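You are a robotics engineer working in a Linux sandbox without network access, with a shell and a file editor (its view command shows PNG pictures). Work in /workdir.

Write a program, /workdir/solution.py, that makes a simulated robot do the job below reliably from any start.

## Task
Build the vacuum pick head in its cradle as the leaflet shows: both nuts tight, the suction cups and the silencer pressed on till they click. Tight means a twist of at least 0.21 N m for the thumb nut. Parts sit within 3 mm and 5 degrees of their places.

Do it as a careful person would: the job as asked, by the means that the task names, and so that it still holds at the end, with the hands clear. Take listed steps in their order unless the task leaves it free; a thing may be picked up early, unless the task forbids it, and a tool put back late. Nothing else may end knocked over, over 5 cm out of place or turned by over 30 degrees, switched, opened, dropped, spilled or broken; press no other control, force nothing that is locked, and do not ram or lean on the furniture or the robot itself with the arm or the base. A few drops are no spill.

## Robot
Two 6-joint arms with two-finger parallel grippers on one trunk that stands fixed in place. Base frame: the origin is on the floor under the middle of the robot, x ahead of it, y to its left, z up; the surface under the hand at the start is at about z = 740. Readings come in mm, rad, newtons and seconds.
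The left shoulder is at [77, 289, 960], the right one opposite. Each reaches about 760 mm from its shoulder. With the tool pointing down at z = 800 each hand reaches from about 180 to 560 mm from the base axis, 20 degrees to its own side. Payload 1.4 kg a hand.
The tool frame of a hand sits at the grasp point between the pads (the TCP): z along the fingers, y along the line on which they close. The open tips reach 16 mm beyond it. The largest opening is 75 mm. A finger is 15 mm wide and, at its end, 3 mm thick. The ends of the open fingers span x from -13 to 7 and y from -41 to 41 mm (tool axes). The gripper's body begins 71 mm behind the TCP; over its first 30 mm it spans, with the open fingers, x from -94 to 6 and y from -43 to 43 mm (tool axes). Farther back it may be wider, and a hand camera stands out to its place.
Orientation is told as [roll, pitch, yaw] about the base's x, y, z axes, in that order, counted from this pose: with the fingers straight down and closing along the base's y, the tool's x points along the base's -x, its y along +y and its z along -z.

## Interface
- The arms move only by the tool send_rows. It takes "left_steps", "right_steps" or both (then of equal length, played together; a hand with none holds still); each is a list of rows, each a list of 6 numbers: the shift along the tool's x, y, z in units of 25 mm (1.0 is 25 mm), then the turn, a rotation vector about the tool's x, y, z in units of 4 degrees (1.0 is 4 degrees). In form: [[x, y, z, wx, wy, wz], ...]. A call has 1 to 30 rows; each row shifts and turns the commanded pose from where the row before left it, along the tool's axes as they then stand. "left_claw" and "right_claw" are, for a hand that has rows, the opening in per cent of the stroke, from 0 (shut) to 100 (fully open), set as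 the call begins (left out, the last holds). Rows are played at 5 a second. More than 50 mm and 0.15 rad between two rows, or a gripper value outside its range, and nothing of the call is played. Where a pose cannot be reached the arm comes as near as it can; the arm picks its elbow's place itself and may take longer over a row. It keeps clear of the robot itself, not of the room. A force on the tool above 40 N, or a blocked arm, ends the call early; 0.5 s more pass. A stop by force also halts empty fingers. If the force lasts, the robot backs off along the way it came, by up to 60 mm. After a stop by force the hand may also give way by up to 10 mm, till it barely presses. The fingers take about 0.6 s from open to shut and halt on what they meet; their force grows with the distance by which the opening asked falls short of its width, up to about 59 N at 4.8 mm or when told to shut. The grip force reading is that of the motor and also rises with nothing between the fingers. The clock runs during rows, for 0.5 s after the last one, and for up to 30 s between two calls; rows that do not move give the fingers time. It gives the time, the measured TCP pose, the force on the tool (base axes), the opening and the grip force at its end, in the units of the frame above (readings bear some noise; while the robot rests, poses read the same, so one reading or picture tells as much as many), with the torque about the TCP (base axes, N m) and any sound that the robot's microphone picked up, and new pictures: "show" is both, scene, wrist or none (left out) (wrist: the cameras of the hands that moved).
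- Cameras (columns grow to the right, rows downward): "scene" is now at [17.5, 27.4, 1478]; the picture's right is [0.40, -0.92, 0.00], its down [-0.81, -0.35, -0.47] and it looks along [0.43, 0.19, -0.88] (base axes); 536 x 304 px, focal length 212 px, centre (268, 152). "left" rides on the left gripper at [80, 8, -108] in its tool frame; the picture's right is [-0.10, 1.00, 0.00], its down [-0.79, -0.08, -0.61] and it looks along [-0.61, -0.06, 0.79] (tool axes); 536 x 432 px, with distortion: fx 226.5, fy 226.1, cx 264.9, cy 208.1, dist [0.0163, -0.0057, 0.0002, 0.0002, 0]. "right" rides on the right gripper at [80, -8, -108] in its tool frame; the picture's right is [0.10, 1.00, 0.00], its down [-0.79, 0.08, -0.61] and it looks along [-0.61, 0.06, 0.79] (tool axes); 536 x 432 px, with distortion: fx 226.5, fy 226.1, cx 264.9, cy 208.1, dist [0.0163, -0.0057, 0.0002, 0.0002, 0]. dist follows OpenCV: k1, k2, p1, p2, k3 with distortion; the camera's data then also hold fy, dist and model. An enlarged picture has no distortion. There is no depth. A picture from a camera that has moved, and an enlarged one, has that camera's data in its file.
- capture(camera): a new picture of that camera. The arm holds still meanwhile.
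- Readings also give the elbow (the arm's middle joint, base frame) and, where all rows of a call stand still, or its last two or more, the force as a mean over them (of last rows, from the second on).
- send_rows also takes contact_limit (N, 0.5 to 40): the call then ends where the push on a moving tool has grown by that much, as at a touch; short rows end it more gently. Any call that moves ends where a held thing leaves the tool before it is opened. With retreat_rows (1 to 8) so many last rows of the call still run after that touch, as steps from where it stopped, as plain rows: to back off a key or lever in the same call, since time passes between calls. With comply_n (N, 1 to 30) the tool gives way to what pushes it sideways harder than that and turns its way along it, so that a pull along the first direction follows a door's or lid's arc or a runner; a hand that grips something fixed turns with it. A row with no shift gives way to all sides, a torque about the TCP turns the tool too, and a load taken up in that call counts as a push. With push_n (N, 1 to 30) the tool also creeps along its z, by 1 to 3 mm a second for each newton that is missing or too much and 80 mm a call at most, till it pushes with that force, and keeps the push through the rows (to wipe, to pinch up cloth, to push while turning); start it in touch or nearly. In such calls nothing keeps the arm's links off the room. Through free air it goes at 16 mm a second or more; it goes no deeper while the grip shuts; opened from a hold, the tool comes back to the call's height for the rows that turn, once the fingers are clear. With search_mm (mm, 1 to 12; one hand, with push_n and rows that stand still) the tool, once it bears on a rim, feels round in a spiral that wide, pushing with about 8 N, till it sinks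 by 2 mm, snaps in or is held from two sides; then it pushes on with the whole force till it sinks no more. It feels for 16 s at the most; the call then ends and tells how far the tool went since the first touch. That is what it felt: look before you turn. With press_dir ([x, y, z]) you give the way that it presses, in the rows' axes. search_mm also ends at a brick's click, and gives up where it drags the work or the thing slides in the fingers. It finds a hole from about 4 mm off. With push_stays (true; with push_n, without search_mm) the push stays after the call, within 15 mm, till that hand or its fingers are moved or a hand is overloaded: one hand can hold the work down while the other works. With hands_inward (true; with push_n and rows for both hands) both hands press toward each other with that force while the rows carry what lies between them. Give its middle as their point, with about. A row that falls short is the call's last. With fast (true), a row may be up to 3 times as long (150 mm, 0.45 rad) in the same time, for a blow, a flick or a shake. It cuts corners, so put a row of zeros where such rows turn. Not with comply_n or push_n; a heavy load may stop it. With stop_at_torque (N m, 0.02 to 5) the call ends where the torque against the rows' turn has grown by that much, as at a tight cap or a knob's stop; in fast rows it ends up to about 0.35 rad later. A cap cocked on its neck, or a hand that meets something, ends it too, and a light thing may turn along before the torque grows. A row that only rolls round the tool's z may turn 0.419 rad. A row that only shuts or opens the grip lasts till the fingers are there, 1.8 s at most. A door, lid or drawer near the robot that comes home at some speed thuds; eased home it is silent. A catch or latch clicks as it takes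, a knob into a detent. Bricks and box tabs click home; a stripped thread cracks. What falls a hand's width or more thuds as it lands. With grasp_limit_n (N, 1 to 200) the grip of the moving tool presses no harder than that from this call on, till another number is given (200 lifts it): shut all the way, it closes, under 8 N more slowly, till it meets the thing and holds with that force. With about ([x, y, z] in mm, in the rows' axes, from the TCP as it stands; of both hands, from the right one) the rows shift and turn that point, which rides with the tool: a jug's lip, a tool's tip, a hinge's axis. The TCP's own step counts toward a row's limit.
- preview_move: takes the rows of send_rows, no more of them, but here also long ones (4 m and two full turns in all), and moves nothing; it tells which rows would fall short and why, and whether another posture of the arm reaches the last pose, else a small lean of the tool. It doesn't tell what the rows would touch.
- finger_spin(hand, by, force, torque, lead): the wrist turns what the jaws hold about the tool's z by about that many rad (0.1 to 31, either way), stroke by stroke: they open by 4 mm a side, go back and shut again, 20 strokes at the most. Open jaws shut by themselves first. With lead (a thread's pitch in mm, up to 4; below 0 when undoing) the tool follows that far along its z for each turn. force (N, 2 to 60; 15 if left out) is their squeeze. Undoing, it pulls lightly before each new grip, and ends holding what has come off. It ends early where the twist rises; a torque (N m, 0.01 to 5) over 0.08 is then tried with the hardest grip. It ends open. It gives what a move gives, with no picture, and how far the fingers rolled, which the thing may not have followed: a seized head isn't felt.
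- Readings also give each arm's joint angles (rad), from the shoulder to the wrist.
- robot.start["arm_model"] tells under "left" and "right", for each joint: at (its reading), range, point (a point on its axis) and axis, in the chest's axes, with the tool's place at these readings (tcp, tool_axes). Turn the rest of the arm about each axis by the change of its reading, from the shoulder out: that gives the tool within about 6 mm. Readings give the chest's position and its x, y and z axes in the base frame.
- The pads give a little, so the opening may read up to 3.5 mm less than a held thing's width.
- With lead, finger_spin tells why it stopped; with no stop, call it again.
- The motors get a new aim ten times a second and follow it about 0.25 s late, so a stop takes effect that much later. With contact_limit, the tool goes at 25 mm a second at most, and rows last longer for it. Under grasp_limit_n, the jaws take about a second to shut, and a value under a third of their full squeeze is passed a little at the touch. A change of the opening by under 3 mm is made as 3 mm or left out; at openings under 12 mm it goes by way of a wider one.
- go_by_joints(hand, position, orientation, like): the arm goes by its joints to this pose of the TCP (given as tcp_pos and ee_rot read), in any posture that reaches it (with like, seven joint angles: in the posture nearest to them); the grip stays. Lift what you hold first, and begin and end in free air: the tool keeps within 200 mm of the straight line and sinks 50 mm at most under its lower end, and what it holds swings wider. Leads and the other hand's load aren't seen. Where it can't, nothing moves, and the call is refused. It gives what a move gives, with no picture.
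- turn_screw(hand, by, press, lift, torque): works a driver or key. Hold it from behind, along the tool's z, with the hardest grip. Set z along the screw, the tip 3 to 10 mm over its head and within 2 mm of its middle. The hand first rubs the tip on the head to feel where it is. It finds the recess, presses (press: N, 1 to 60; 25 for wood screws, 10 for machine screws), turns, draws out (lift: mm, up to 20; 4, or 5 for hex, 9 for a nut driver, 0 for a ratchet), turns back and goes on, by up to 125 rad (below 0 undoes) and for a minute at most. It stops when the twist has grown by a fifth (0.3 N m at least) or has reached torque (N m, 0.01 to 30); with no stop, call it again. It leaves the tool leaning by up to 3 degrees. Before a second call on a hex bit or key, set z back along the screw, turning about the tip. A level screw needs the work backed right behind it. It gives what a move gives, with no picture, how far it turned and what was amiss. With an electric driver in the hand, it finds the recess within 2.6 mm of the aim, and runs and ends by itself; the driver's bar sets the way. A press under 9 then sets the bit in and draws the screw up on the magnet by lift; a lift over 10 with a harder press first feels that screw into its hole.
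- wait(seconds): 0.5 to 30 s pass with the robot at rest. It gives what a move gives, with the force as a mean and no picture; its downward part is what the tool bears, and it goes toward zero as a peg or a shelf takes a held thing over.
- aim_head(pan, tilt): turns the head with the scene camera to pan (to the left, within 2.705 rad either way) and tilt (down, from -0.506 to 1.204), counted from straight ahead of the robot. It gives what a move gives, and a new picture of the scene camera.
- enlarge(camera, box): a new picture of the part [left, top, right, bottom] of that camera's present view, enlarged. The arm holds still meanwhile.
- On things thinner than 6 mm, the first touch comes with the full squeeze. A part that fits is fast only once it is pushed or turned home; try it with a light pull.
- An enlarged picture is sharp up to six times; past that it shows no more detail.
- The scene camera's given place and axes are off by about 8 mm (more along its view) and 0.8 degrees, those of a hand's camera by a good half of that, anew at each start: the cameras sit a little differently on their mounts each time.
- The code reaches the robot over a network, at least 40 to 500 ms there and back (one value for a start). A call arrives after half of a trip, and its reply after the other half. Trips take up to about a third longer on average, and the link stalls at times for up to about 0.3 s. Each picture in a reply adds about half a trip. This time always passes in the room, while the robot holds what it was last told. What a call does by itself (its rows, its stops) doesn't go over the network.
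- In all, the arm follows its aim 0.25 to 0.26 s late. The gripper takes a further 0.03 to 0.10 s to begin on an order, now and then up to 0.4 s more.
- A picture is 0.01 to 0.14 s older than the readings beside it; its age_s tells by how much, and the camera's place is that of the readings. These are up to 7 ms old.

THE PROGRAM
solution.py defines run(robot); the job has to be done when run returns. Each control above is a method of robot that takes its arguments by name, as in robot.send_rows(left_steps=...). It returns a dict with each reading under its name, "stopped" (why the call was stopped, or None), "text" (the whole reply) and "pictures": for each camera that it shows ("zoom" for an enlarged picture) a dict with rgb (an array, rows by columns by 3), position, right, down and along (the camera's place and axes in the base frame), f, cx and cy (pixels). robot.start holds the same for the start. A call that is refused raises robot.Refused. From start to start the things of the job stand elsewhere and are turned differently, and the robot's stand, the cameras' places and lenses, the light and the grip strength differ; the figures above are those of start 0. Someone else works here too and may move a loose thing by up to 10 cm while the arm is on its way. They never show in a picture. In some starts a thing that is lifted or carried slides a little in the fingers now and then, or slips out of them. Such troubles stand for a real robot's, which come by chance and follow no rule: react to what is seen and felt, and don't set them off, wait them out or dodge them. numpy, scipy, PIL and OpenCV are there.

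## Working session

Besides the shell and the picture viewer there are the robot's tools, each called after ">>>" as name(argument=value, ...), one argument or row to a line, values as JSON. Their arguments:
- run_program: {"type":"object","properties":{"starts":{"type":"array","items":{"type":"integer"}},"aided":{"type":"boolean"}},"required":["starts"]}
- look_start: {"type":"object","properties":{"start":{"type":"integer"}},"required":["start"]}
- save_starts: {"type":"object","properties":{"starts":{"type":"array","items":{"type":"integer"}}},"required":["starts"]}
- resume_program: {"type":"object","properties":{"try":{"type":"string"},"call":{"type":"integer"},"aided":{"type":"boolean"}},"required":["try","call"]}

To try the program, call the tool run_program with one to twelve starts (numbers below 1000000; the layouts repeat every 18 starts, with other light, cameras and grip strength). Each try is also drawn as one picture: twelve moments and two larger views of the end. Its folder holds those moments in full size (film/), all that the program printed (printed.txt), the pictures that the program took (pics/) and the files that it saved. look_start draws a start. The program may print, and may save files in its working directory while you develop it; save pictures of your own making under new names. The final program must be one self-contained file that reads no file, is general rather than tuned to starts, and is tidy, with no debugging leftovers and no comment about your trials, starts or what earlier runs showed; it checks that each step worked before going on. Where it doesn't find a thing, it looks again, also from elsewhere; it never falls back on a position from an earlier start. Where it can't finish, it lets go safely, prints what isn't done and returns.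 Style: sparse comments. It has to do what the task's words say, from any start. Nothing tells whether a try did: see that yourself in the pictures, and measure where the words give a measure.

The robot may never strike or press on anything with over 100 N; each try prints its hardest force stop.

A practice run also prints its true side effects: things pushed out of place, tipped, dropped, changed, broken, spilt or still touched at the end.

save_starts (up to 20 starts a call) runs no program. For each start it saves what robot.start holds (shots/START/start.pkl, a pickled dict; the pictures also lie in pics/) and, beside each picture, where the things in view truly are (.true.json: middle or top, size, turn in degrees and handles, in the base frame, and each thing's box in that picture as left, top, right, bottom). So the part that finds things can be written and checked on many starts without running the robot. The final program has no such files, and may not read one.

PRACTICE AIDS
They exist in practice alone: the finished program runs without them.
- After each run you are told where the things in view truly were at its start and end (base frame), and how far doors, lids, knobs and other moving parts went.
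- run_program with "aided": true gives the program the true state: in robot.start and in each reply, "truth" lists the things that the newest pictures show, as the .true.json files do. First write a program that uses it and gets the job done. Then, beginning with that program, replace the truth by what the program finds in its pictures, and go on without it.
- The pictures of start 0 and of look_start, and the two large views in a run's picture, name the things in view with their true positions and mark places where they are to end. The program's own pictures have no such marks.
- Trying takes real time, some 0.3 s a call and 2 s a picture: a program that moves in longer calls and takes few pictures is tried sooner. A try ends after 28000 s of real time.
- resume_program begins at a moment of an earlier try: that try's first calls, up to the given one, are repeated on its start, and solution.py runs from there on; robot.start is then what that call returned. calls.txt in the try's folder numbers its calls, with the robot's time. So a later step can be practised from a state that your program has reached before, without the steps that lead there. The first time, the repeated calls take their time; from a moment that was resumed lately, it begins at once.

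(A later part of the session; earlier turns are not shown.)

```bash
cd /workdir && cat src/e_arm.py src/f_bench.py
```

```text
# ---------------------------------------------------------------- arms

STROKE = 75.0


class Failed(Exception):
    pass


def hand_parts(p, R, gap):
    fingers = [Thing("finger", p + R[:, 1] * s * gap / 2, R * [1, s, 1]) for s in (1, -1)]
    return fingers + [Thing("palm", p, R)]


def skin(shape, steps):
    """Points on a shape's surface, with a spacing for each solid."""
    points = [shape.corners]
    for v, step in zip(shape.solids, steps):
        for a, b, c in v[ConvexHull(v).simplices]:
            n = int(max(norm(b - a), norm(c - a), norm(c - b)) / step * 1.5) + 1
            w = lattice(range(n + 1), range(n + 1)) / n
            P = a + w[w.sum(1) <= 1] @ [b - a, c - a]
            points.append(P[np.unique((P / step).round(), axis=0, return_index=True)[1]])
    return np.vstack(points)


FINGER_SKIN = skin(SHAPES["finger"], (4, 7, 14))
BODY_SKIN = np.vstack([skin(SHAPES["palm"], (20, 40)), skin(SHAPES["camera"], (9, 12))])


def hand_skin(gap):
    finger = FINGER_SKIN + EY * gap / 2
    return np.vstack([finger, finger * [1, -1, 1], BODY_SKIN])


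class Arm:
    """One arm: its readings, its command, and a learnt model of where the hand truly is."""
    LAG = np.array([2.5, 11, 6, 6, 3.5, 4]) * 1e-3
    STIFFNESS = np.array([80, 80, 80, 10, 10, 10]) * 1e3

    def __init__(self, robot, side):
        self.robot, self.side = robot, side
        self.kin = Kinematics(side, robot.start["arm_model"][side]["range"])
        self.samples, self.weights = [], None
        self.held, self.grip, self.way, self.load = None, None, None, 0.0
        self.heard, self.stopped, self.nudged = "", None, False
        self.read(robot.start)
        self.command, self.sag = self.reading, np.zeros(6)
        view = View(robot.start["pictures"][side])
        self.lens = view
        self.mount = self.told_mount = (view.p - self.reading[0]) @ self.reading[1], self.reading[1].T @ view.R

    def read(self, reply):
        side = self.side
        self.reading = (np.array(reply[side + "_tcp_pos"], float),
                        Rotation.from_euler("xyz", reply[side + "_ee_rot"]).as_matrix() @ DOWNWARD)
        self.q = self.kin.joints(*self.reading)
        self.gap = reply[side + "_finger_gap"]
        self.force, self.twist = np.array(reply[side + "_force"], float), reply[side + "_moment"][2]
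        self.heard += str(reply.get("heard") or "")

    def jacobian(self, q):
        p, R = self.kin.pose(q)
        moved, turned_ = self.kin.pose((q[:, None] + 1e-4 * np.eye(6)).reshape(-1, 6))
        spin = turn_of(turned_ @ np.repeat(R, 6, 0).transpose(0, 2, 1))
        return np.c_[moved - np.repeat(p, 6, 0), spin].reshape(-1, 6, 6).transpose(0, 2, 1) * 1e4

    def features(self, q):
        """How joint offsets and offsets of the hand and of the map would displace the hand, each by its spread."""
        (p, R), J = self.kin.pose(q), self.jacobian(q)
        F = np.zeros((len(q), 6, 19))
        F[:, :, :6] = J * 2.5 * DEG
        F[:, :3, 6:9], F[:, 3:, 9:12] = 8 * R, 1.5 * DEG * R
        F[:, :3, 12:15] = np.diag([10, 10, 8])
        F[:, :3, 15:18] = 6 * about(UP, -q[:, 0] * self.kin.mirror[1])
        F[:, :, 18] = J[:, :, 1] * norm(flat(p - self.kin.base))[:, None] / 400 * DEG
        return F

    def kernel(self, a, b):
        near = np.exp(-0.5 * (norm(a[:, None] - b) / 0.35) ** 2) + 0.3 * np.exp(-norm(a[:, None] - b) / 0.12)
        local = np.diag([1.2, 1.2, 1.2, 0.35 * DEG, 0.35 * DEG, 0.35 * DEG]) ** 2
        return self.features(a).reshape(-1, 19) @ self.features(b).reshape(-1, 19).T + np.kron(near, local)

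    def learn(self, palm, doubt):
        """Takes in where the hand was seen to be at the present reading."""
        error = np.r_[palm.p - self.reading[0], turn_of(palm.R @ self.reading[1].T)]
        self.samples = [s for s in self.samples if norm(s[0] - self.q) > 0.12][-40:] + [(self.q, error, doubt)]
        q, errors, doubts = (np.array(a) for a in zip(*self.samples))
        doubts[:-1] += np.diag([0.8] * 3 + [0.3 * DEG] * 3) ** 2
        self.weights = q, np.linalg.solve(self.kernel(q, q) + block_diag(*doubts), errors.ravel())
        self.carry()

    def error(self, q):
        if self.weights is None:
            return np.zeros(q.shape)
        return (self.kernel(q.reshape(-1, 6), self.weights[0]) @ self.weights[1]).reshape(q.shape)

    def pose(self, q=None):
        q = self.q if q is None else q
        (p, R), e = self.kin.pose(q), self.error(q)
        return p + e[..., :3], turn(e[..., 3:]) @ R

    def solve(self, p, R):
        """The joint readings at which the hand truly has this pose."""
        q = self.kin.joints(p, R)
        for _ in range(4 if q.size < 150 else 2):
            e = self.error(q)
            q = self.kin.joints(p - e[..., :3], turn(-e[..., 3:]) @ R)
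        return q

    @property
    def aim(self):
        return self.kin.joints(*self.command) - self.sag - self.strain(self.q, self.load * UP)[0]

    def rows(self, postures):
        rows = []
        for p, R in zip(*self.kin.pose(postures + self.sag + self.strain(postures, self.load * UP))):
            p0, R0 = self.command
            rows.append(np.r_[(p - p0) @ R0 / 25, turn_of(R0.T @ R) / (4 * DEG)].round(6).tolist())
            self.command = p, R
        return rows

    def lengths(self, way):
        """The steps between these postures, in rows."""
        p, R = self.kin.pose(way)
        return np.maximum(norm(np.diff(p, axis=0)) / 46, norm(turn_of(R[1:] @ R[:-1].transpose(0, 2, 1))) / 0.14)

    def paced(self, postures, speed=1.0):
        """Postures, one for each row, along the way from the command through these; it eases in and out."""
        way = np.vstack([np.linspace(a, b, 24) for a, b in chain([self.aim, *postures])])
        length = np.r_[0, np.cumsum(self.lengths(way) / speed + 1e-9)]
        for n in range(1, 400):
            k = np.arange(n)
            pace = np.minimum(1, 0.25 + 0.35 * np.minimum(k, n - 1 - k))
            if pace.sum() >= length[-1]:
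                break
        return list(np.stack([np.interp(np.cumsum(pace) / pace.sum() * length[-1], length, j) for j in way.T], 1))

    def take(self, reply):
        self.read(reply)
        self.stopped = reply["stopped"]
        if "commanded pose is now the measured" in reply["text"]:
            self.command = self.reading
        self.carry()
        return reply

    def carry(self):
        if self.held is not None:
            p, R = self.pose()
            self.held.p, self.held.R = p + R @ self.grip[0], R @ self.grip[1]

    def hold(self, thing):
        p, R = self.pose()
        self.held, self.grip = thing, ((thing.p - p) @ R, R.T @ thing.R)

    def play(self, postures, gap=None, **options):
        if gap is not None:
            options[self.side + "_claw"] = float(np.clip(100 * gap / STROKE, 0, 100))
        way, self.nudged = np.array([self.aim, *postures]), False
        pieces = 1 + (self.lengths(way) / (3.1 if options.get("fast") else 1.04)).astype(int)
        postures = np.vstack([np.linspace(a, b, n + 1)[1:] for (a, b), n in zip(chain(way), pieces)])
        for k in range(0, len(postures), 30):
            before = self.command
            try:
                reply = self.take(self.robot.send_rows(**{self.side + "_steps": self.rows(postures[k:k + 30])}, **options))
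            except self.robot.Refused as refusal:
                self.command = before
                raise Failed(f"a move was refused: {refusal}")
            if self.held is not None and self.gap < 3:
                raise Failed(f"the {self.held.kind} slipped out of the fingers")
            if self.stopped:
                break

    def lead(self, step):
        """How far the command has to be ahead for the joints to make this step against their friction."""
        return self.LAG * np.clip(step / 0.002, -1, 1)

    def glide(self, postures, gap=None, **options):
        """A move through free air; what the arm falls short by beyond its friction is sag, and is made up for from then on."""
        before = self.q if len(postures) < 4 else postures[-4]
        gain = 0.6 if norm(postures[-1] - self.q) > 0.3 else 0.25
        self.play(postures, gap, **options)
        if self.stopped:
            raise Failed(f"the {self.side} arm was stopped: {self.stopped}")
        lead, moved = self.aim - self.q, self.q - before
        friction = np.where(np.abs(moved) > 0.003, lead + gain * (self.lead(moved) - lead), lead)
        self.sag = np.clip(self.sag + lead - np.clip(friction, -1.4 * self.LAG, 1.4 * self.LAG), -0.04, 0.04)

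    def line(self, p, R, pace):
        """Postures for a short way to this pose, pace mm a row; going down, it lines up first."""
        p0, R0 = self.pose()
        w = turn_of(R @ R0.T)
        n = int(np.ceil(max(norm(p - p0), 150 * norm(w)) / pace + 1e-6))
        f = np.r_[np.arange(1, n), [n - 0.25] * (n > 1), n][:, None] / n
        early = np.minimum(1, 2 * f) if p[2] < p0[2] else f
        q = self.solve(p0 + (f * UP + early * (1 - UP)) * (p - p0), turn(early * w) @ R0)
        if self.kin.margin(q).min() < min(0, self.kin.margin(self.q)):
            raise Failed(f"out of the {self.side} arm's reach")
        return self.leading(q)

    def leading(self, q):
        lead, postures = np.clip(self.aim - self.q, -self.LAG, self.LAG), []
        for a, b in chain([self.q, *q]):
            lead = np.clip(lead + 2 * self.lead(b - a), -self.LAG, self.LAG)
            postures.append(b + lead)
        return postures

    def reach(self, p, R, tolerance=1.0, lever=25.0, pace=8.0, tries=5, slack=1.0):
        """Goes straight to a pose and nudges the hand till the readings agree; the height counts less by slack."""
        goal = self.solve(p, R)
        J = self.jacobian(goal[None])[0] * np.array([1, 1, 1 / slack, lever, lever, lever])[:, None]
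        if norm(J @ (goal - self.q)) > 3 or norm(self.pose()[0] - p) > 5:
            self.glide(self.line(p, R, pace))
        aim = self.q
        for n in range(tries):
            miss = J @ (goal - self.q)
            if norm(miss) < tolerance:
                break
            step = np.linalg.solve(J.T @ J + 25 ** 2 * np.eye(6), J.T @ miss)
            aim = aim + step * (0.7 if n else 1)
            self.play([aim + self.lead(step), aim])
            self.nudged = True

    def fingers(self, gap, force=200):
        rest = self.aim if self.nudged else self.q
        self.play([rest] * (2 if gap else 3 if force > 60 else 6), gap, grasp_limit_n=force)

    def relax(self):
        if np.abs(self.aim - self.q).max() > 0.015:
            self.play(self.paced([self.q], 0.6))

    def strain(self, q, force):
        """How far the command has to lie from these postures for the tool to press with this force."""
        return (force[..., None] * self.jacobian(np.atleast_2d(q))[:, :3]).sum(1) / self.STIFFNESS

    def limbs(self):
        q1, q2, q3, q4 = self.q[:4]
        out = about(UP, -q1) @ EX * self.kin.mirror
        p, parts = self.kin.base + self.kin.SHOULDER * out + self.error(self.q)[:3], []
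        for kind, length, a in (("limb", self.kin.UPPER, q2), ("limb", self.kin.FORE, q2 + q3 + self.kin.KINK),
                                ("wrist", self.kin.LINK, q2 + q3 + q4)):
            way = np.sin(a) * out + np.cos(a) * UP
            parts.append(Thing(kind, p, swing(UP, way)))
            p = p + length * way
        return parts + [Thing("camera", *self.pose())]

    def view(self, picture):
        view = View(picture)
        R = view.R @ self.told_mount[1].T
        self.reading = view.p - R @ self.told_mount[0], R
        self.q = self.kin.joints(*self.reading)
        self.carry()
        return self.anchored(view, *self.pose())

    def anchored(self, view, p, R):
        view.p, view.R = p + R @ self.mount[0], R @ self.mount[1]
        return view

    def picture(self):
        return self.view(self.robot.capture(camera=self.side)["pictures"][self.side])

    def close_up(self, P, margin):
        """An enlarged picture of these points."""
        frame = framing(self.anchored(self.lens, *self.pose()), P, margin)
        return self.view(self.robot.enlarge(camera=self.side, box=frame)["pictures"]["zoom"])


def framing(view, P, margin):
    X = (np.reshape(P, (-1, 3)) - view.p) @ view.R
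    uv = view.centre + view.f * np.vstack([(X[:, :2] + m) / np.maximum(X[:, 2:], 20) for m in (margin, -margin)])
    half = view.size * np.clip((np.ptp(uv, axis=0) / view.size).max(), 1 / 6, 0.9) / 2
    middle = np.clip((uv.min(0) + uv.max(0)) / 2, half, view.size - half)
    return [int(v) for v in np.r_[middle - half, middle + half]]


# ---------------------------------------------------------------- the bench: map, looking and moving

class Bench:
    def __init__(self, robot):
        self.robot = robot
        self.arms = self.left, self.right = Arm(robot, "left"), Arm(robot, "right")
        self.things = [Thing("stand", [0, 0, 0])]
        self.built = []
        self.head = self.last = self.origin = None
        self.chance = np.random.default_rng(0)

    def all(self, *kinds):
        return [t for t in self.things if t.kind in kinds]

    def blockers(self):
        things = [t for t in self.things if t.kind != "mat"]
        return things + [part for a in self.arms for part in hand_parts(*a.pose(), a.gap)]

    def distance(self, P, ignore=(), limit=30.0):
        """Distance of points from everything on the bench, up to a limit."""
        d = np.minimum(P[:, 2] - TABLE, limit)
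        for t in self.things:
            if t in ignore:
                continue
            corners = t.corners
            i = np.flatnonzero(P[:, 2] < corners[:, 2].max() + limit)
            i = i[((P[i] > corners.min(0) - limit) & (P[i] < corners.max(0) + limit)).all(1)]
            if len(i):
                d[i] = np.minimum(d[i], t.shape.distance(t.local(P[i])))
            if t.kind == "basket":
                d = np.minimum(d, P[:, 1] - corners[:, 1].min() - 10)   # the wall runs along its far side
        return d

    def clearance(self, points, p, R, ignore=(), limit=30.0):
        """For each pose, the least distance of these points of the tool frame."""
        parts = np.array_split(np.arange(len(p)), len(p) // 100 + 1)
        return np.concatenate([self.distance((points @ R[i].transpose(0, 2, 1) + p[i, None]).reshape(-1, 3), ignore, limit)
                               .reshape(len(i), len(points)).min(1) for i in parts])

    def raised(self, arm, q, height, draw):
        """A posture with the hand lifted toward this height as far as the joints allow, drawn in if it is far out."""
        p, R = arm.kin.pose(q)
        inward = unit(flat(arm.kin.base - p)) * (norm(flat(p - arm.kin.base)) > 400) + EX * (p[0] < 290)
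        share, draws = lattice([1, 0.7, 0.4], [draw, draw + 0.4, draw + 1]).T[:, :, None]
        options = arm.kin.joints(p + max(height - p[2], 0) * share * (UP + draws * inward), R)
        return next(iter(options[arm.kin.margin(options) > 0.03]), q)

    def route(self, arm, goal, gap):
        """Postures that lead to the goal well clear of everything."""
        points = hand_skin(max(gap or 0, arm.gap))
        if arm.held is not None:
            points = np.vstack([points, skin(arm.held.shape, (10,)) @ arm.grip[1].T + arm.grip[0]])
        p, R = arm.pose(np.array([arm.q, goal]))
        room = self.clearance(points, p, R, [arm.held])
        best = -12, None
        for height, draw in [(0, 0)] + [(h, d) for h in (820, 850, 880, 915, 950) for d in (0, 0.6)]:
            a, b = (self.raised(arm, q, height, draw) for q in (arm.q, goal))
            vias = [a, self.raised(arm, (a + b) / 2, height, 0), b, goal]
            at, turned_ = arm.pose(np.vstack([np.linspace(a, b, 3 + int(norm(b - a) / 0.05)) for a, b in chain([arm.q] + vias)]))
            need = np.minimum(22, (room - 1 + 0.3 * norm(at[:, None] - p)).min(1))
            spare = (self.clearance(points, at, turned_, [arm.held]) - need).min()
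            if spare > best[0]:
                best = spare, vias
            if spare >= 0:
                break
        if best[1] is None:
            raise Failed(f"no clear way for the {arm.side} arm")
        return best[1]

    def travel(self, arm, goal, gap=None, speed=1.0):
        if arm.kin.margin(goal) < 0:
            raise Failed(f"out of the {arm.side} arm's reach")
        arm.glide(arm.paced(self.route(arm, goal, gap), speed), gap)

    def together(self, goals):
        ways = [arm.paced([goal]) for arm, goal in zip(self.arms, goals)]
        n = max(map(len, ways))
        ways = [way + way[-1:] * (n - len(way)) for way in ways]
        for k in range(0, n, 30):
            reply = self.robot.send_rows(**{a.side + "_steps": a.rows(way[k:k + 30]) for a, way in zip(self.arms, ways)})
            for arm in self.arms:
                arm.take(reply)
            if reply["stopped"]:
                raise Failed(reply["stopped"])

    def calibrate(self, arm):
        """Finds the camera's place on the hand from the open fingertips."""
        p, R = arm.pose()
        fingers = hand_parts(p, R, arm.gap)[:2]
        view = arm.close_up([f.world([0, 0, 6]) for f in fingers], 20)
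        mount = Freedom([view], p, [6, 6, 6, 0.006, 0.006, 0.009], view.R)
        snap(view, fingers, [], mount, [16, 16, 20, 0, 0, 0], 1.3)
        if refine([view], fingers, [], [mount], 1.5, 5) < 0.6:
            raise Failed(f"the {arm.side} fingers were not seen")
        arm.mount = (view.p - p) @ R, R.T @ view.R

    def locate(self, arm):
        """Finds where the hand truly is by fitting the map to its camera's picture."""
        view = arm.picture()
        palm = Thing("palm", *arm.pose())
        step = (view.p[2] - MAT) / 75
        best = 0.0, palm, None
        for wide in range(0 if arm.samples else 2, 3 if arm.samples else 9):
            p, R = palm.p + (wide > 2) * flat(self.chance.normal(0, 14, 3)), palm.R
            arm.anchored(view, p, R)
            hand = hand_parts(p, R, arm.gap) + ([arm.held.copy()] if arm.held is not None else [])
            blockers = hand + self.all("stand", "basket")
            marks = [t.copy() for t in self.things if t not in blockers and t is not arm.held
                     and (t.kind not in SMALL or view.shows(t.p, -40))]
            compact = [t for t in marks if t.kind != "leaflet"]
            shift, twist = [(4, 0.025), (8, 0.05), (15, 0.1)][min(wide, 2)]
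            free = Freedom([view] + hand, p, [shift] * 3 + [twist] * 3)
            if wide > 1:
                snap(view, compact, blockers, free, [0, 0, 0, 0.17, 0.17, 0.14], step * 1.3)
            if wide:
                snap(view, compact, blockers, free, [14, 14, 8, 0, 0, 0.04], step * 0.8)
            refine([view], compact, blockers, [free], step * 2.2, 5)
            slack = [Freedom([t], t.p, [4, 4, 2, 0.02, 0.01, 0.02] if t.kind == "leaflet" else [1, 1, 0.4, 0.002, 0.002, 0.004])
                     for t in marks if not any(t.p @ t.p == b.p @ b.p for b in self.built)]
            refine([view], marks, blockers, [free] + slack, step * 1.4, 4)
            seen = np.minimum([t.seen for t in marks], 80)
            score = seen @ [t.match for t in marks] / (seen.sum() + 10)
            if score > best[0]:
                best = score, hand[2], free.doubt
            if score > 0.8:
                break
        if best[0] > 0.68:
            arm.learn(*best[1:])
        view.score = best[0]
        return arm.anchored(view, *arm.pose())

    def from_above(self, P, margin):
        """An enlarged picture of these points by the scene camera."""
        view = View(self.robot.enlarge(camera="scene", box=framing(self.head, P, margin))["pictures"]["zoom"])
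        view.p, view.R, view.screens = self.head.p, self.head.R, self.left.limbs() + self.right.limbs()
        return view

    def parked(self, arm):
        return np.array([-0.25 if arm is self.left else 0.05, -0.1, 1.5, 0.5, np.pi / 2, 0])

    def park(self, arm):
        if norm(arm.q - self.parked(arm)) > 0.2:
            self.travel(arm, self.parked(arm))

    def use(self, arm):
        """Gets the other arm out of the way, and this one its bearings."""
        self.park(self.right if arm is self.left else self.left)
        anchor = self.all("cradle", "rack")[-(arm is self.right)].p
        for back in (0, 60, -60):
            if not arm.samples:
                p = np.array([np.clip(anchor[0] - 100, 300, 380) - back / 2, anchor[1] + 50 + back, 930])
                self.travel(arm, arm.kin.joints(p, about(EY, -0.1) @ DOWNWARD))
                self.locate(arm)
        if not arm.samples:
            raise Failed(f"the {arm.side} hand did not find its bearings")
```

```bash
cd /workdir && cat src/g_find.py src/h_hand.py
```

```text
# ---------------------------------------------------------------- taking stock

HEAD_POSES = (0.0, 1.1), (0.15, 1.02), (-0.1, 1.17), (0.05, 1.1)


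class Stock(Bench):
    AREA = (np.array([130.0, -430.0]), np.array([790.0, 720.0]))

    def spare(self, kind):
        return [t for t in self.all(kind) if t not in self.built]

    def missing(self, kind):
        return SMALL.get(kind, 1) - len(self.all(kind))

    def scenery(self):
        return self.blockers() + self.all("mat")

    def overview(self):
        """The whole bench from above."""
        tiles = [self.from_above(P + lattice([-95, 95], [-185, 185], [0]), 4) for P in lattice([285, 480, 675], [-225, 145, 515], [MAT])]
        return stitch(self.head, tiles, (170, -560), (900, 760))

    def gather(self, view, area, kinds, trust=True):
        """Puts the missing parts that show clearly on the map, and returns the doubtful ones."""
        doubtful = []
        for group in ([k for k in kinds if k in HUES], [k for k in kinds if k not in HUES]):
            found = [f for k in group if self.missing(k) for f in find_small(view, k, self.scenery(), area, self.missing(k))]
            for score, thing in distinct(view, found):
                if trust and thing.upright and score > 0.38 and self.missing(thing.kind):
                    self.things.append(thing)
                elif score > 0.12:
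                    doubtful.append(thing)
        return doubtful

    def examine(self, arm, guesses, done):
        """Takes a close look at the guesses in view, and returns the others."""
        rest = []
        for guess in guesses:
            view = arm.anchored(arm.lens, *arm.pose())
            sight = unit(view.p - guess.middle)
            P = guess.middle + 25 * sight + lattice([-12, 0, 12], [-12, 0, 12], [0])
            known = [t for t in done if t.kind == guess.kind] + self.all(*SMALL)
            if len(unhidden(view, P, self.blockers())) < 8 or view.scale(guess.p) < 0.6:
                rest.append(guess)
            elif self.missing(guess.kind) and all(norm(np.cross(t.middle - guess.middle, sight)) > 11 for t in known):
                done.append(guess)
                score, thing = identify(arm.close_up(guess.middle, 42), guess, self.scenery())
                self.things += [thing] * bool(score > 0.22)
        return rest

    def lookouts(self, P):
        """Postures (arm, joints) from which a hand's camera overlooks the bench, and which of the points each one shows."""
        x, y, yaw, pitch = lattice(range(250, 560, 60), range(-330, 600, 75), np.arange(-2, 3) * 0.8, [0, 0.25, 0.5]).T
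        p, postures, shown = np.c_[x, y, 0 * x + 905], [], []
        for arm in self.arms:
            R = about(UP, heading(p - arm.kin.base) + yaw) @ about(EY, -pitch) @ DOWNWARD
            q = arm.kin.joints(p, R)
            i = np.flatnonzero((arm.kin.margin(q) > 0.22) & (np.abs(q[:, 0] - 0.25) < 0.8))
            for k in i[self.clearance(BODY_SKIN, p[i], R[i]) > 25]:
                view = arm.anchored(arm.lens, p[k], R[k])
                clear = np.isin(np.arange(len(P)), unhidden(view, P, self.all("stand", "basket", "cradle", "manifold")))
                postures.append((arm, q[k]))
                shown.append(clear & view.shows(P, 25) & (view.project(P)[:, 1] < 170) & (norm(P - view.p) < 340))
        return postures, np.array(shown)

    def scan(self, arm, q, wanted, guesses):
        self.use(arm)
        self.travel(arm, arm.solve(*arm.kin.pose(q)), STROKE)
        self.locate(arm)
        done = []
        guesses = self.examine(arm, guesses, done)
        for left in (148, 0, 296):
            if wanted():
                view = arm.view(self.robot.enlarge(camera=arm.side, box=[left, 0, left + 240, 194])["pictures"]["zoom"])
                P = view.at_height(lattice(*zip((0, 0), view.size)), MAT)[:, :2].clip(*self.AREA)
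                self.examine(arm, self.gather(view, (P.min(0), P.max(0)), wanted(), False)[:4], done)
        return guesses

    def seek(self, wanted, guesses, near=None, looks=14):
        """Scans the likeliest parts of the bench with the hands' cameras, as long as any kind of part is wanted."""
        if not wanted():
            return
        P = lattice(*[np.arange(a, b, 20) for a, b in zip(*self.AREA)], [MAT + 15])
        odds = np.where(ground(P, self.things, 55) > TABLE, 1, 0.15) * np.where(P[:, 1] < self.built[0].p[1], 1, 0.4)
        odds[unhidden(self.head, P - 12 * EX, self.all("stand"))] /= 4
        for weight, p in [(15 * 0.7 ** k, t.middle) for k, t in enumerate(guesses)] + [(10, near)] * (near is not None):
            odds += weight * np.exp(-(norm(flat(P - p)) / 30) ** 2)
        postures, shown = self.lookouts(P)
        fresh = self.chance.uniform(0.85, 1, len(postures)) / [1 + 0.2 * q[5] ** 2 + (q[0] - 0.2) ** 2 for _, q in postures]
        for _ in range(looks):
            k = (shown @ odds * fresh).argmax()
            try:
                guesses = self.scan(*postures[k], wanted, guesses)
                odds[shown[k]] = np.minimum(odds[shown[k]] * 0.1, 0.6)
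            except Failed as trouble:
                print(trouble)
            fresh *= [0.3 if norm(q - postures[k][1]) < 0.6 and arm is postures[k][0] else 1 for arm, q in postures]
            if not wanted():
                break

    def search(self, kind, near=None):
        """Finds a part anew: from above first, then with the hands' cameras."""
        view, count = self.review(), self.missing(kind)
        if kind in SMALL:
            self.seek(lambda: [kind] * (self.missing(kind) == count), self.gather(view, self.AREA, [kind], False), near)
        for pan, tilt in HEAD_POSES[1:] if kind in LONG else ():
            thing = find_long(view, straight_edges(view), kind, self.things)
            if thing is not None:
                self.things.append(thing)
                break
            view = self.turn_head(pan, tilt)
        if not self.spare(kind):
            raise Failed(f"no {kind} was found")

    def turn_head(self, pan, tilt):
        """Looks from elsewhere, and ties the new view to the map."""
        self.head = View(self.robot.aim_head(pan=pan, tilt=tilt)["pictures"]["scene"])
        view, marks = self.overview(), self.all("mat", "rack", *LONG)
        if marks:
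            free = Freedom([view, self.head], marks[0].p, [20, 20, 20, 0.02, 0.02, 0.02])
            snap(view, marks, self.all("stand"), free, [36, 36, 0, 0, 0, 0.03], 4)
            refine([view], marks, self.all("stand"), [free], 8, 8)
        return view

    def review(self):
        """A new overview; if the cradle has been moved, the map follows it with what is built."""
        for arm in self.arms:
            self.park(arm)
        view, cradle = self.overview(), self.built[0]
        if fit_of(view, cradle, self.built) < 0.3:
            found = find_long(view, straight_edges(view), "cradle", [t for t in self.things if t not in self.built])
            if found is not None:
                way = found.R[:, 0] * np.sign(found.R[:, 0] @ cradle.R[:, 0])
                move = (view.at_height(view.project(found.p), cradle.p[2]) - cradle.p,
                        about(UP, heading(way) - heading(cradle.R[:, 0])), cradle.p)
                for thing in self.built:
                    thing.move(*move)
        return view

    def survey(self):
        self.together([self.parked(arm) for arm in self.arms])
        for arm in self.arms:
            self.calibrate(arm)
        for pan, tilt in HEAD_POSES:
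            view = self.turn_head(pan, tilt)
            self.things = find_fixtures(view, self.head)
            if not any(map(self.missing, LONG + ("mat", "leaflet"))):
                break
        if self.missing("cradle"):
            raise Failed("the cradle was not found")
        self.built = self.all("cradle")
        self.seek(lambda: list(filter(self.missing, SMALL)), self.gather(view, self.AREA, SMALL), looks=6)


# ---------------------------------------------------------------- handling parts

# the pinch's height on the part and depth along the fingers, the part's width there, the squeeze (N)
GRIPS = {"bar": (18, 8, 30, 200), "manifold": (14, 8, 44, 200), "plate": (4.5, 12.5, 44, 200),
         "filter": (7.7, 13.9, 14, 15), "stem": (30, 8, 10, 200), "cartridge": (32, 10, 12, 40),
         "nut": (11, 11, 30, 200), "silencer": (16, 8, 16, 45), "cup": (17, 8, 20, 32)}
# for grips across a part: the pinch's height, and the lean (degrees) from which the part rights itself
CROSSWISE = {"filter": (5, 22), "stem": (31, 3), "cartridge": (31, 4), "nut": (9.5, 20), "silencer": (15, 14), "cup": (15, 14)}
# for grips from behind a lying part: the pinch's height and the width there
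ROOTS = {"stem": (19, 10), "cartridge": (11, 18)}
WEIGHTS = {"bar": 3.0, "manifold": 3.5, "plate": 1.5}
ANY_PITCH = [None, 0] + [s * a for a in (10, 20, 30, 40, 44, 48, 52, 56, 62, 75, 90, 102, 112, 120, 126, 131, 136) for s in (1, -1)]


class Grip:
    """A way to hold a part: by its sides, the fingers pitched (degrees) against its axis, or without a pitch by its ends."""

    def __init__(self, kind, pitch):
        height, self.depth, self.width, self.force = GRIPS[kind]
        self.pitch, lean = pitch, 0
        if pitch is None:
            self.width, self.depth, self.force = SHAPES[kind].hi[2], 11.5, 15
            height = self.width / 2
            self.taking = self.leaving = about(EX, np.pi / 2) @ about(EY, np.pi / 2) @ DOWNWARD
        else:
            if abs(pitch) > 35:
                height, lean = CROSSWISE[kind]
                if abs(pitch) > 115:
                    height, self.width = ROOTS.get(kind, (height, self.width))
                bite = min(5.5, 0.43 * self.width)
                self.depth = 16 - (bite - 5.6 * abs(np.cos(pitch * DEG))) / abs(np.sin(pitch * DEG))
            self.taking, self.leaving = (about(EY, -a * DEG) @ DOWNWARD for a in (pitch, pitch - np.sign(pitch) * lean))
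        self.point = height * UP
        self.gap = self.width + 10 if abs(pitch or 0) > 70 else max(self.width, 2 * SHAPES[kind].hi[1] * (kind != "bar")) + 14

    def follow(self, Q):
        """Takes in how the part is truly turned in the hand."""
        self.taking, self.leaving = Q.T, Q.T @ self.taking.T @ self.leaving


class Handling(Stock):
    caution = 0.5

    def stances(self, arm, thing, grip, leaving=False, ignore=None, barely=False):
        """Costs and poses of the hand for all the sides from which it could take the thing, or leave it here."""
        step = 180 if thing.kind in LONG else 10 if thing.upright else 5
        azimuths = heading(thing.R[2]) * (thing.kind in SMALL) + np.arange(0, 360, step) * DEG
        R = thing.R @ about(UP, azimuths) @ (grip.leaving if leaving else grip.taking)
        p = thing.world(grip.point) - grip.depth * R[:, :, 2] + 2 * leaving * UP
        cost = np.full(len(p), np.inf)
        i = np.flatnonzero((R[:, 2, 2] < -0.45) & (np.abs(R[:, 2, 1]) < 0.4) & (norm(flat(p - arm.kin.base)) < 720))
        if len(i):
            q = arm.solve(p[i], R[i])
            above = q + arm.kin.joints(p[i] + self.lift(thing) * UP, R[i]) - arm.kin.joints(p[i], R[i])
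            margin = np.minimum(arm.kin.margin(q), arm.kin.margin(above))
            effort = (12 * np.maximum(0.25 - margin, 0) + 0.25 * q[:, 5] ** 2 + 0.5 * (q[:, 4] - np.pi / 2) ** 2
                      + 4 * np.abs(R[i, 2, 1]) + 8 * (1 + R[i, 2, 2]))
            cost[i] = np.where(margin < 0.04 * (not barely), np.inf, effort)
        i = np.flatnonzero(np.isfinite(cost))
        if len(i):
            points = hand_skin(grip.width + 9 if leaving else grip.gap)
            need = np.clip(0.06 * norm((points - grip.depth * UP)[:, ::2]), 1.2, 8)
            P = points @ R[i].transpose(0, 2, 1) + p[i, None]
            P[:, points[:, 2] > 6, 2] += 3.5 * (not thing.upright)   # beside a lying part the fingertips may rest on the mat
            d = self.distance(P.reshape(-1, 3), [thing, ignore, arm.held], 20)
            room = (d.reshape(len(i), -1) / need).min(1)
            cost[i] += np.where(room < (-1 if barely else self.caution), np.inf, 0.8 * np.maximum(2.5 - room, 0) ** 2)
        return cost, p, R

    def stance(self, *arguments):
        cost, p, R = self.stances(*arguments)
        k = cost.argmin()
        return cost[k], p[k], R[k]

    def transfer(self, thing, goals, pitches):
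        """The cheapest (cost, arm, grip, goal) to bring a thing to one of the goals."""
        best = np.inf, None, None, None
        takes = [(self.stance(arm, thing, grip)[0] + 3 * (grip.pitch is None), arm, grip)
                 for arm in self.arms for grip in (Grip(thing.kind, pitch) for pitch in pitches)]
        for cost, arm, grip in sorted(takes, key=lambda take: take[0]):
            for goal in goals:
                if cost + 0.5 < best[0]:
                    total = cost + self.stance(arm, goal, grip, True, thing)[0]
                    if total < best[0]:
                        best = total, arm, grip, goal
        return best

    def lift(self, thing):
        return 55 if thing.kind in LONG else 35

    def look(self, arm, thing):
        """Fits a thing on the bench to a close picture, and tells whether it is there."""
        if thing.kind in LONG:
            view = arm.picture()
            for tilt, reach in ((0.004, 6), (0.04, 15)):
                free = Freedom([thing], thing.middle, [4, 4, reach / 3, tilt, tilt, 0.03], thing.R)
                snap(view, [thing], self.blockers(), free, [reach, reach, 0, 0, 0, reach / 200], 1.5)
                if refine([view], [thing], self.blockers(), [free], 4, 6) > 0.66:
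                    return True
            return False
        view = arm.close_up(thing.corners, 12)
        free = loose(thing, rise=0.3 if thing.upright else 1.0)
        snap(view, [thing], self.blockers(), free, [10, 10, 0, 0, 0, 0], 1.0)
        return refine([view], [thing], self.blockers(), [free], 1.5, 5) > 0.6

    def slip(self, arm):
        p, R = arm.pose()
        return Freedom([arm.held], p + 10 * R[:, 2], [1.5, 0.5, 1.5, 0.01, 0.08, 0.01], R)

    def inspect(self, arm):
        """Fits the held thing to a close picture."""
        thing = arm.held
        view = arm.picture() if thing.kind in LONG else arm.close_up(thing.corners, 8)
        self.refit(arm, view)
        arm.hold(thing)
        arm.way.follow(arm.grip[1])

    def refit(self, arm, view):
        """Follows a thing that has slid or turned in the fingers."""
        thing, blockers = arm.held, hand_parts(*arm.pose(), arm.gap) + self.built
        if refine([view], [thing], blockers, [self.slip(arm)], 2.5, 5) < 0.72:
            before = thing.match, thing.p, thing.R
            arm.carry()
            free = self.slip(arm)
            snap(view, [thing], blockers, free, [7, 0, 7, 0, 0.15 if thing.kind in LONG else 0.45, 0], 1.0)
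            if refine([view], [thing], blockers, [free], 1.5, 5) < max(before[0] + 0.15, 0.66):
                thing.match, thing.p, thing.R = before

    def pick(self, arm, thing, grip):
        self.use(arm)
        self.last, lift = thing, self.lift(thing)
        _, p, R = self.stance(arm, thing, grip)
        self.travel(arm, arm.solve(p + (lift + 10) * UP, R), grip.gap)
        self.locate(arm)
        before = thing.copy()
        if not self.look(arm, thing):
            raise Failed(f"the {thing.kind} is not where it was")
        Q = thing.R @ before.R.T if thing.kind in LONG else swing(before.axis, thing.axis)
        if abs(before.axis[2]) < 0.2:
            Q = about(UP, heading(thing.axis) - heading(before.axis))
        p, R = thing.world(grip.point) + Q @ (p - before.world(grip.point)), Q @ R
        self.origin = thing.copy()
        arm.reach(p + (min(thing.corners[:, 2].max() - p[2], 12) + 21) * UP, R, 2.0, slack=3)
        arm.reach(p, R, 0.9 if thing.kind == "filter" else 1.2, 100 if thing.kind in LONG else 25, tries=4)
        arm.fingers(0, grip.force)
        if not grip.width - 4.5 < arm.gap < grip.width + 3:
            raise Failed(f"the {thing.kind} was missed")
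        p, R = arm.pose()
        arm.hold(thing)
        offset, Q = arm.grip
        side = Q[:, 1] if thing.kind in LONG else Q[:, 2] if grip.pitch is None else unit(EY - Q[:, 2] * Q[1, 2])
        centred = swing(side * np.sign(side[1]), EY) @ Q
        arm.grip = (offset + Q @ grip.point) * [1, 0, 1] - centred @ grip.point, centred
        arm.load, arm.way = WEIGHTS.get(thing.kind, 0.0), grip
        arm.glide(arm.line(p + lift * UP, R, 10))
        self.inspect(arm)

    def hand_for(self, arm, goal, R=None):
        """The hand's pose near orientation R that gives the held thing this pose."""
        offset, Q = arm.grip
        R = arm.pose()[1] if R is None else R
        if goal.kind in LONG:
            R = max((goal.R @ about(UP, a) @ Q.T for a in (0, np.pi)), key=lambda S: (S * R).sum())
        else:
            R = swing(R @ Q[:, 2], goal.axis) @ R
        return goal.p - R @ offset, R

    def release(self, arm, rise=30, gap=None):
        arm.held, arm.load = None, 0.0
        arm.relax()
        arm.fingers(max(gap or 0, arm.gap + 11))
        p, R = arm.pose()
        arm.glide(arm.line(p + rise * UP, R, 10))

    def free_spots(self, arms):
        """Places on the mat with room around them, the handiest for these arms first."""
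        P = lattice(np.arange(230, 520, 12.0), np.arange(-300, 600, 12.0), [MAT + 5])
        room = np.min([t.shape.distance(t.local(P)) for t in self.things if t.kind != "mat"], 0)
        far = np.max([norm(flat(P - arm.kin.base)) for arm in arms], 0)
        merit = np.minimum(room, 90) - 0.25 * np.maximum(far - 430, 0)
        usable, spots = (room > 26) & (far < 580) & (ground(P, self.things, -28) > TABLE), []
        for k in np.argsort(-merit):
            if usable[k] and all(norm(P[k] - spot) > 50 for spot in spots):
                spots.append(P[k] - 5 * UP)
        return spots[:14]

    def lying(self, kind, spots, count):
        return [posed(kind, spot + SHAPES[kind].hi[1] * UP, about(UP, a) @ EX)
                for spot in spots for a in np.arange(count) * 2 * np.pi / count]

    def put_down(self, arm, place):
        thing, grip = arm.held, arm.way
        R = self.stance(arm, place, grip, True, None, True)[2]
        pose = place.copy()
        pose.move(0, swing(place.axis, R @ grip.taking[2]), place.middle)
        pose.p[2] += place.corners[:, 2].min() - pose.corners[:, 2].min()
        p, R = self.hand_for(arm, pose, R)
        self.travel(arm, arm.solve(p + self.lift(thing) * UP, R), speed=0.7)
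        self.locate(arm)
        self.inspect(arm)
        p, R = self.hand_for(arm, pose, R)
        arm.reach(p + 5 * UP, R, 2.5, tries=2)
        arm.play(arm.line(p - 1.5 * UP, R, 3))
        self.release(arm, 35)
        thing.p, thing.R = place.p, place.R
        if not self.look(arm, thing):
            raise Failed(f"the {thing.kind} did not stay as it was put down")

    def put_back(self, arm):
        """Puts the held thing where it came from or on a free spot, lying if it cannot be stood up."""
        kind = arm.held.kind
        spots = self.free_spots([arm])[:8] if kind in SMALL else []
        places = [self.origin] + [Thing(kind, spot) for spot in spots] + self.lying(kind, spots[:3], 4)
        self.put_down(arm, min(places, key=lambda t: self.stance(arm, t, arm.way, True)[0] + 20 * (not t.upright)))

    def direct(self, thing, goal):
        """The best way to take an upright thing straight to its goal, with the fingers as steep as the goal allows."""
        steep = 10 if thing.kind in ("filter", "nut") else 20
        if thing.kind in LONG or all(self.stance(arm, goal, Grip(goal.kind, pitch), True)[0] > 6
                                     for arm in self.arms for pitch in (0, steep)):
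            steep = 30
        return self.transfer(thing, [goal], range(-steep, steep + 1, 10))

    def next_move(self, thing, goal):
        """A move that brings a part nearer to standing where a hand can take it to its goal."""
        kind, shared = thing.kind, self.free_spots(self.arms)
        spots = shared + [spot for arm in self.arms for spot in self.free_spots([arm])[:6]]
        standing = [Thing(kind, spot) for spot in spots]
        handy = list(islice((t for t in standing if self.direct(t, goal)[0] < np.inf), 8))
        if thing.upright:
            return self.transfer(thing, handy, ANY_PITCH)
        if kind == "filter":
            either = min(thing, posed(kind, thing.middle, -thing.axis), key=lambda t: self.transfer(t, handy, ANY_PITCH)[0])
            thing.p, thing.R = either.p, either.R
        raisable = (t for t in self.lying(kind, spots[::-1], 12) if self.transfer(t, standing, (-44, -48, -52, 56, 62))[0] < 12)
        central = self.lying(kind, [spot for spot in shared[:3] if norm(spot - thing.middle) > 120], 6)
        for places in (handy, standing, islice(raisable, 16), central):
            plan = self.transfer(thing, list(places), ANY_PITCH)
            if plan[1]:
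                break
        return plan

    def fetch(self, goal):
        """Ends with a part for this goal upright in a hand, and returns that arm."""
        self.caution = 0.5
        for _ in range(7):
            if not self.spare(goal.kind):
                self.search(goal.kind)
            parts = sorted(self.spare(goal.kind), key=lambda t: (not t.upright, norm(t.p - goal.p)))
            for thing in parts:
                _, arm, grip, _ = self.direct(thing, goal) if thing.upright else (None,) * 4
                if arm:
                    self.pick(arm, thing, grip)
                    return arm
            for thing in parts if goal.kind in SMALL else []:
                _, arm, grip, place = self.next_move(thing, goal)
                if arm:
                    self.pick(arm, thing, grip)
                    self.put_down(arm, place)
                    break
            else:
                if self.caution < 0:
                    break
                self.caution = 0.1 if self.caution > 0.1 else -0.8
        self.last = parts[0]
        raise Failed(f"the {goal.kind} cannot be taken from where it is")
```

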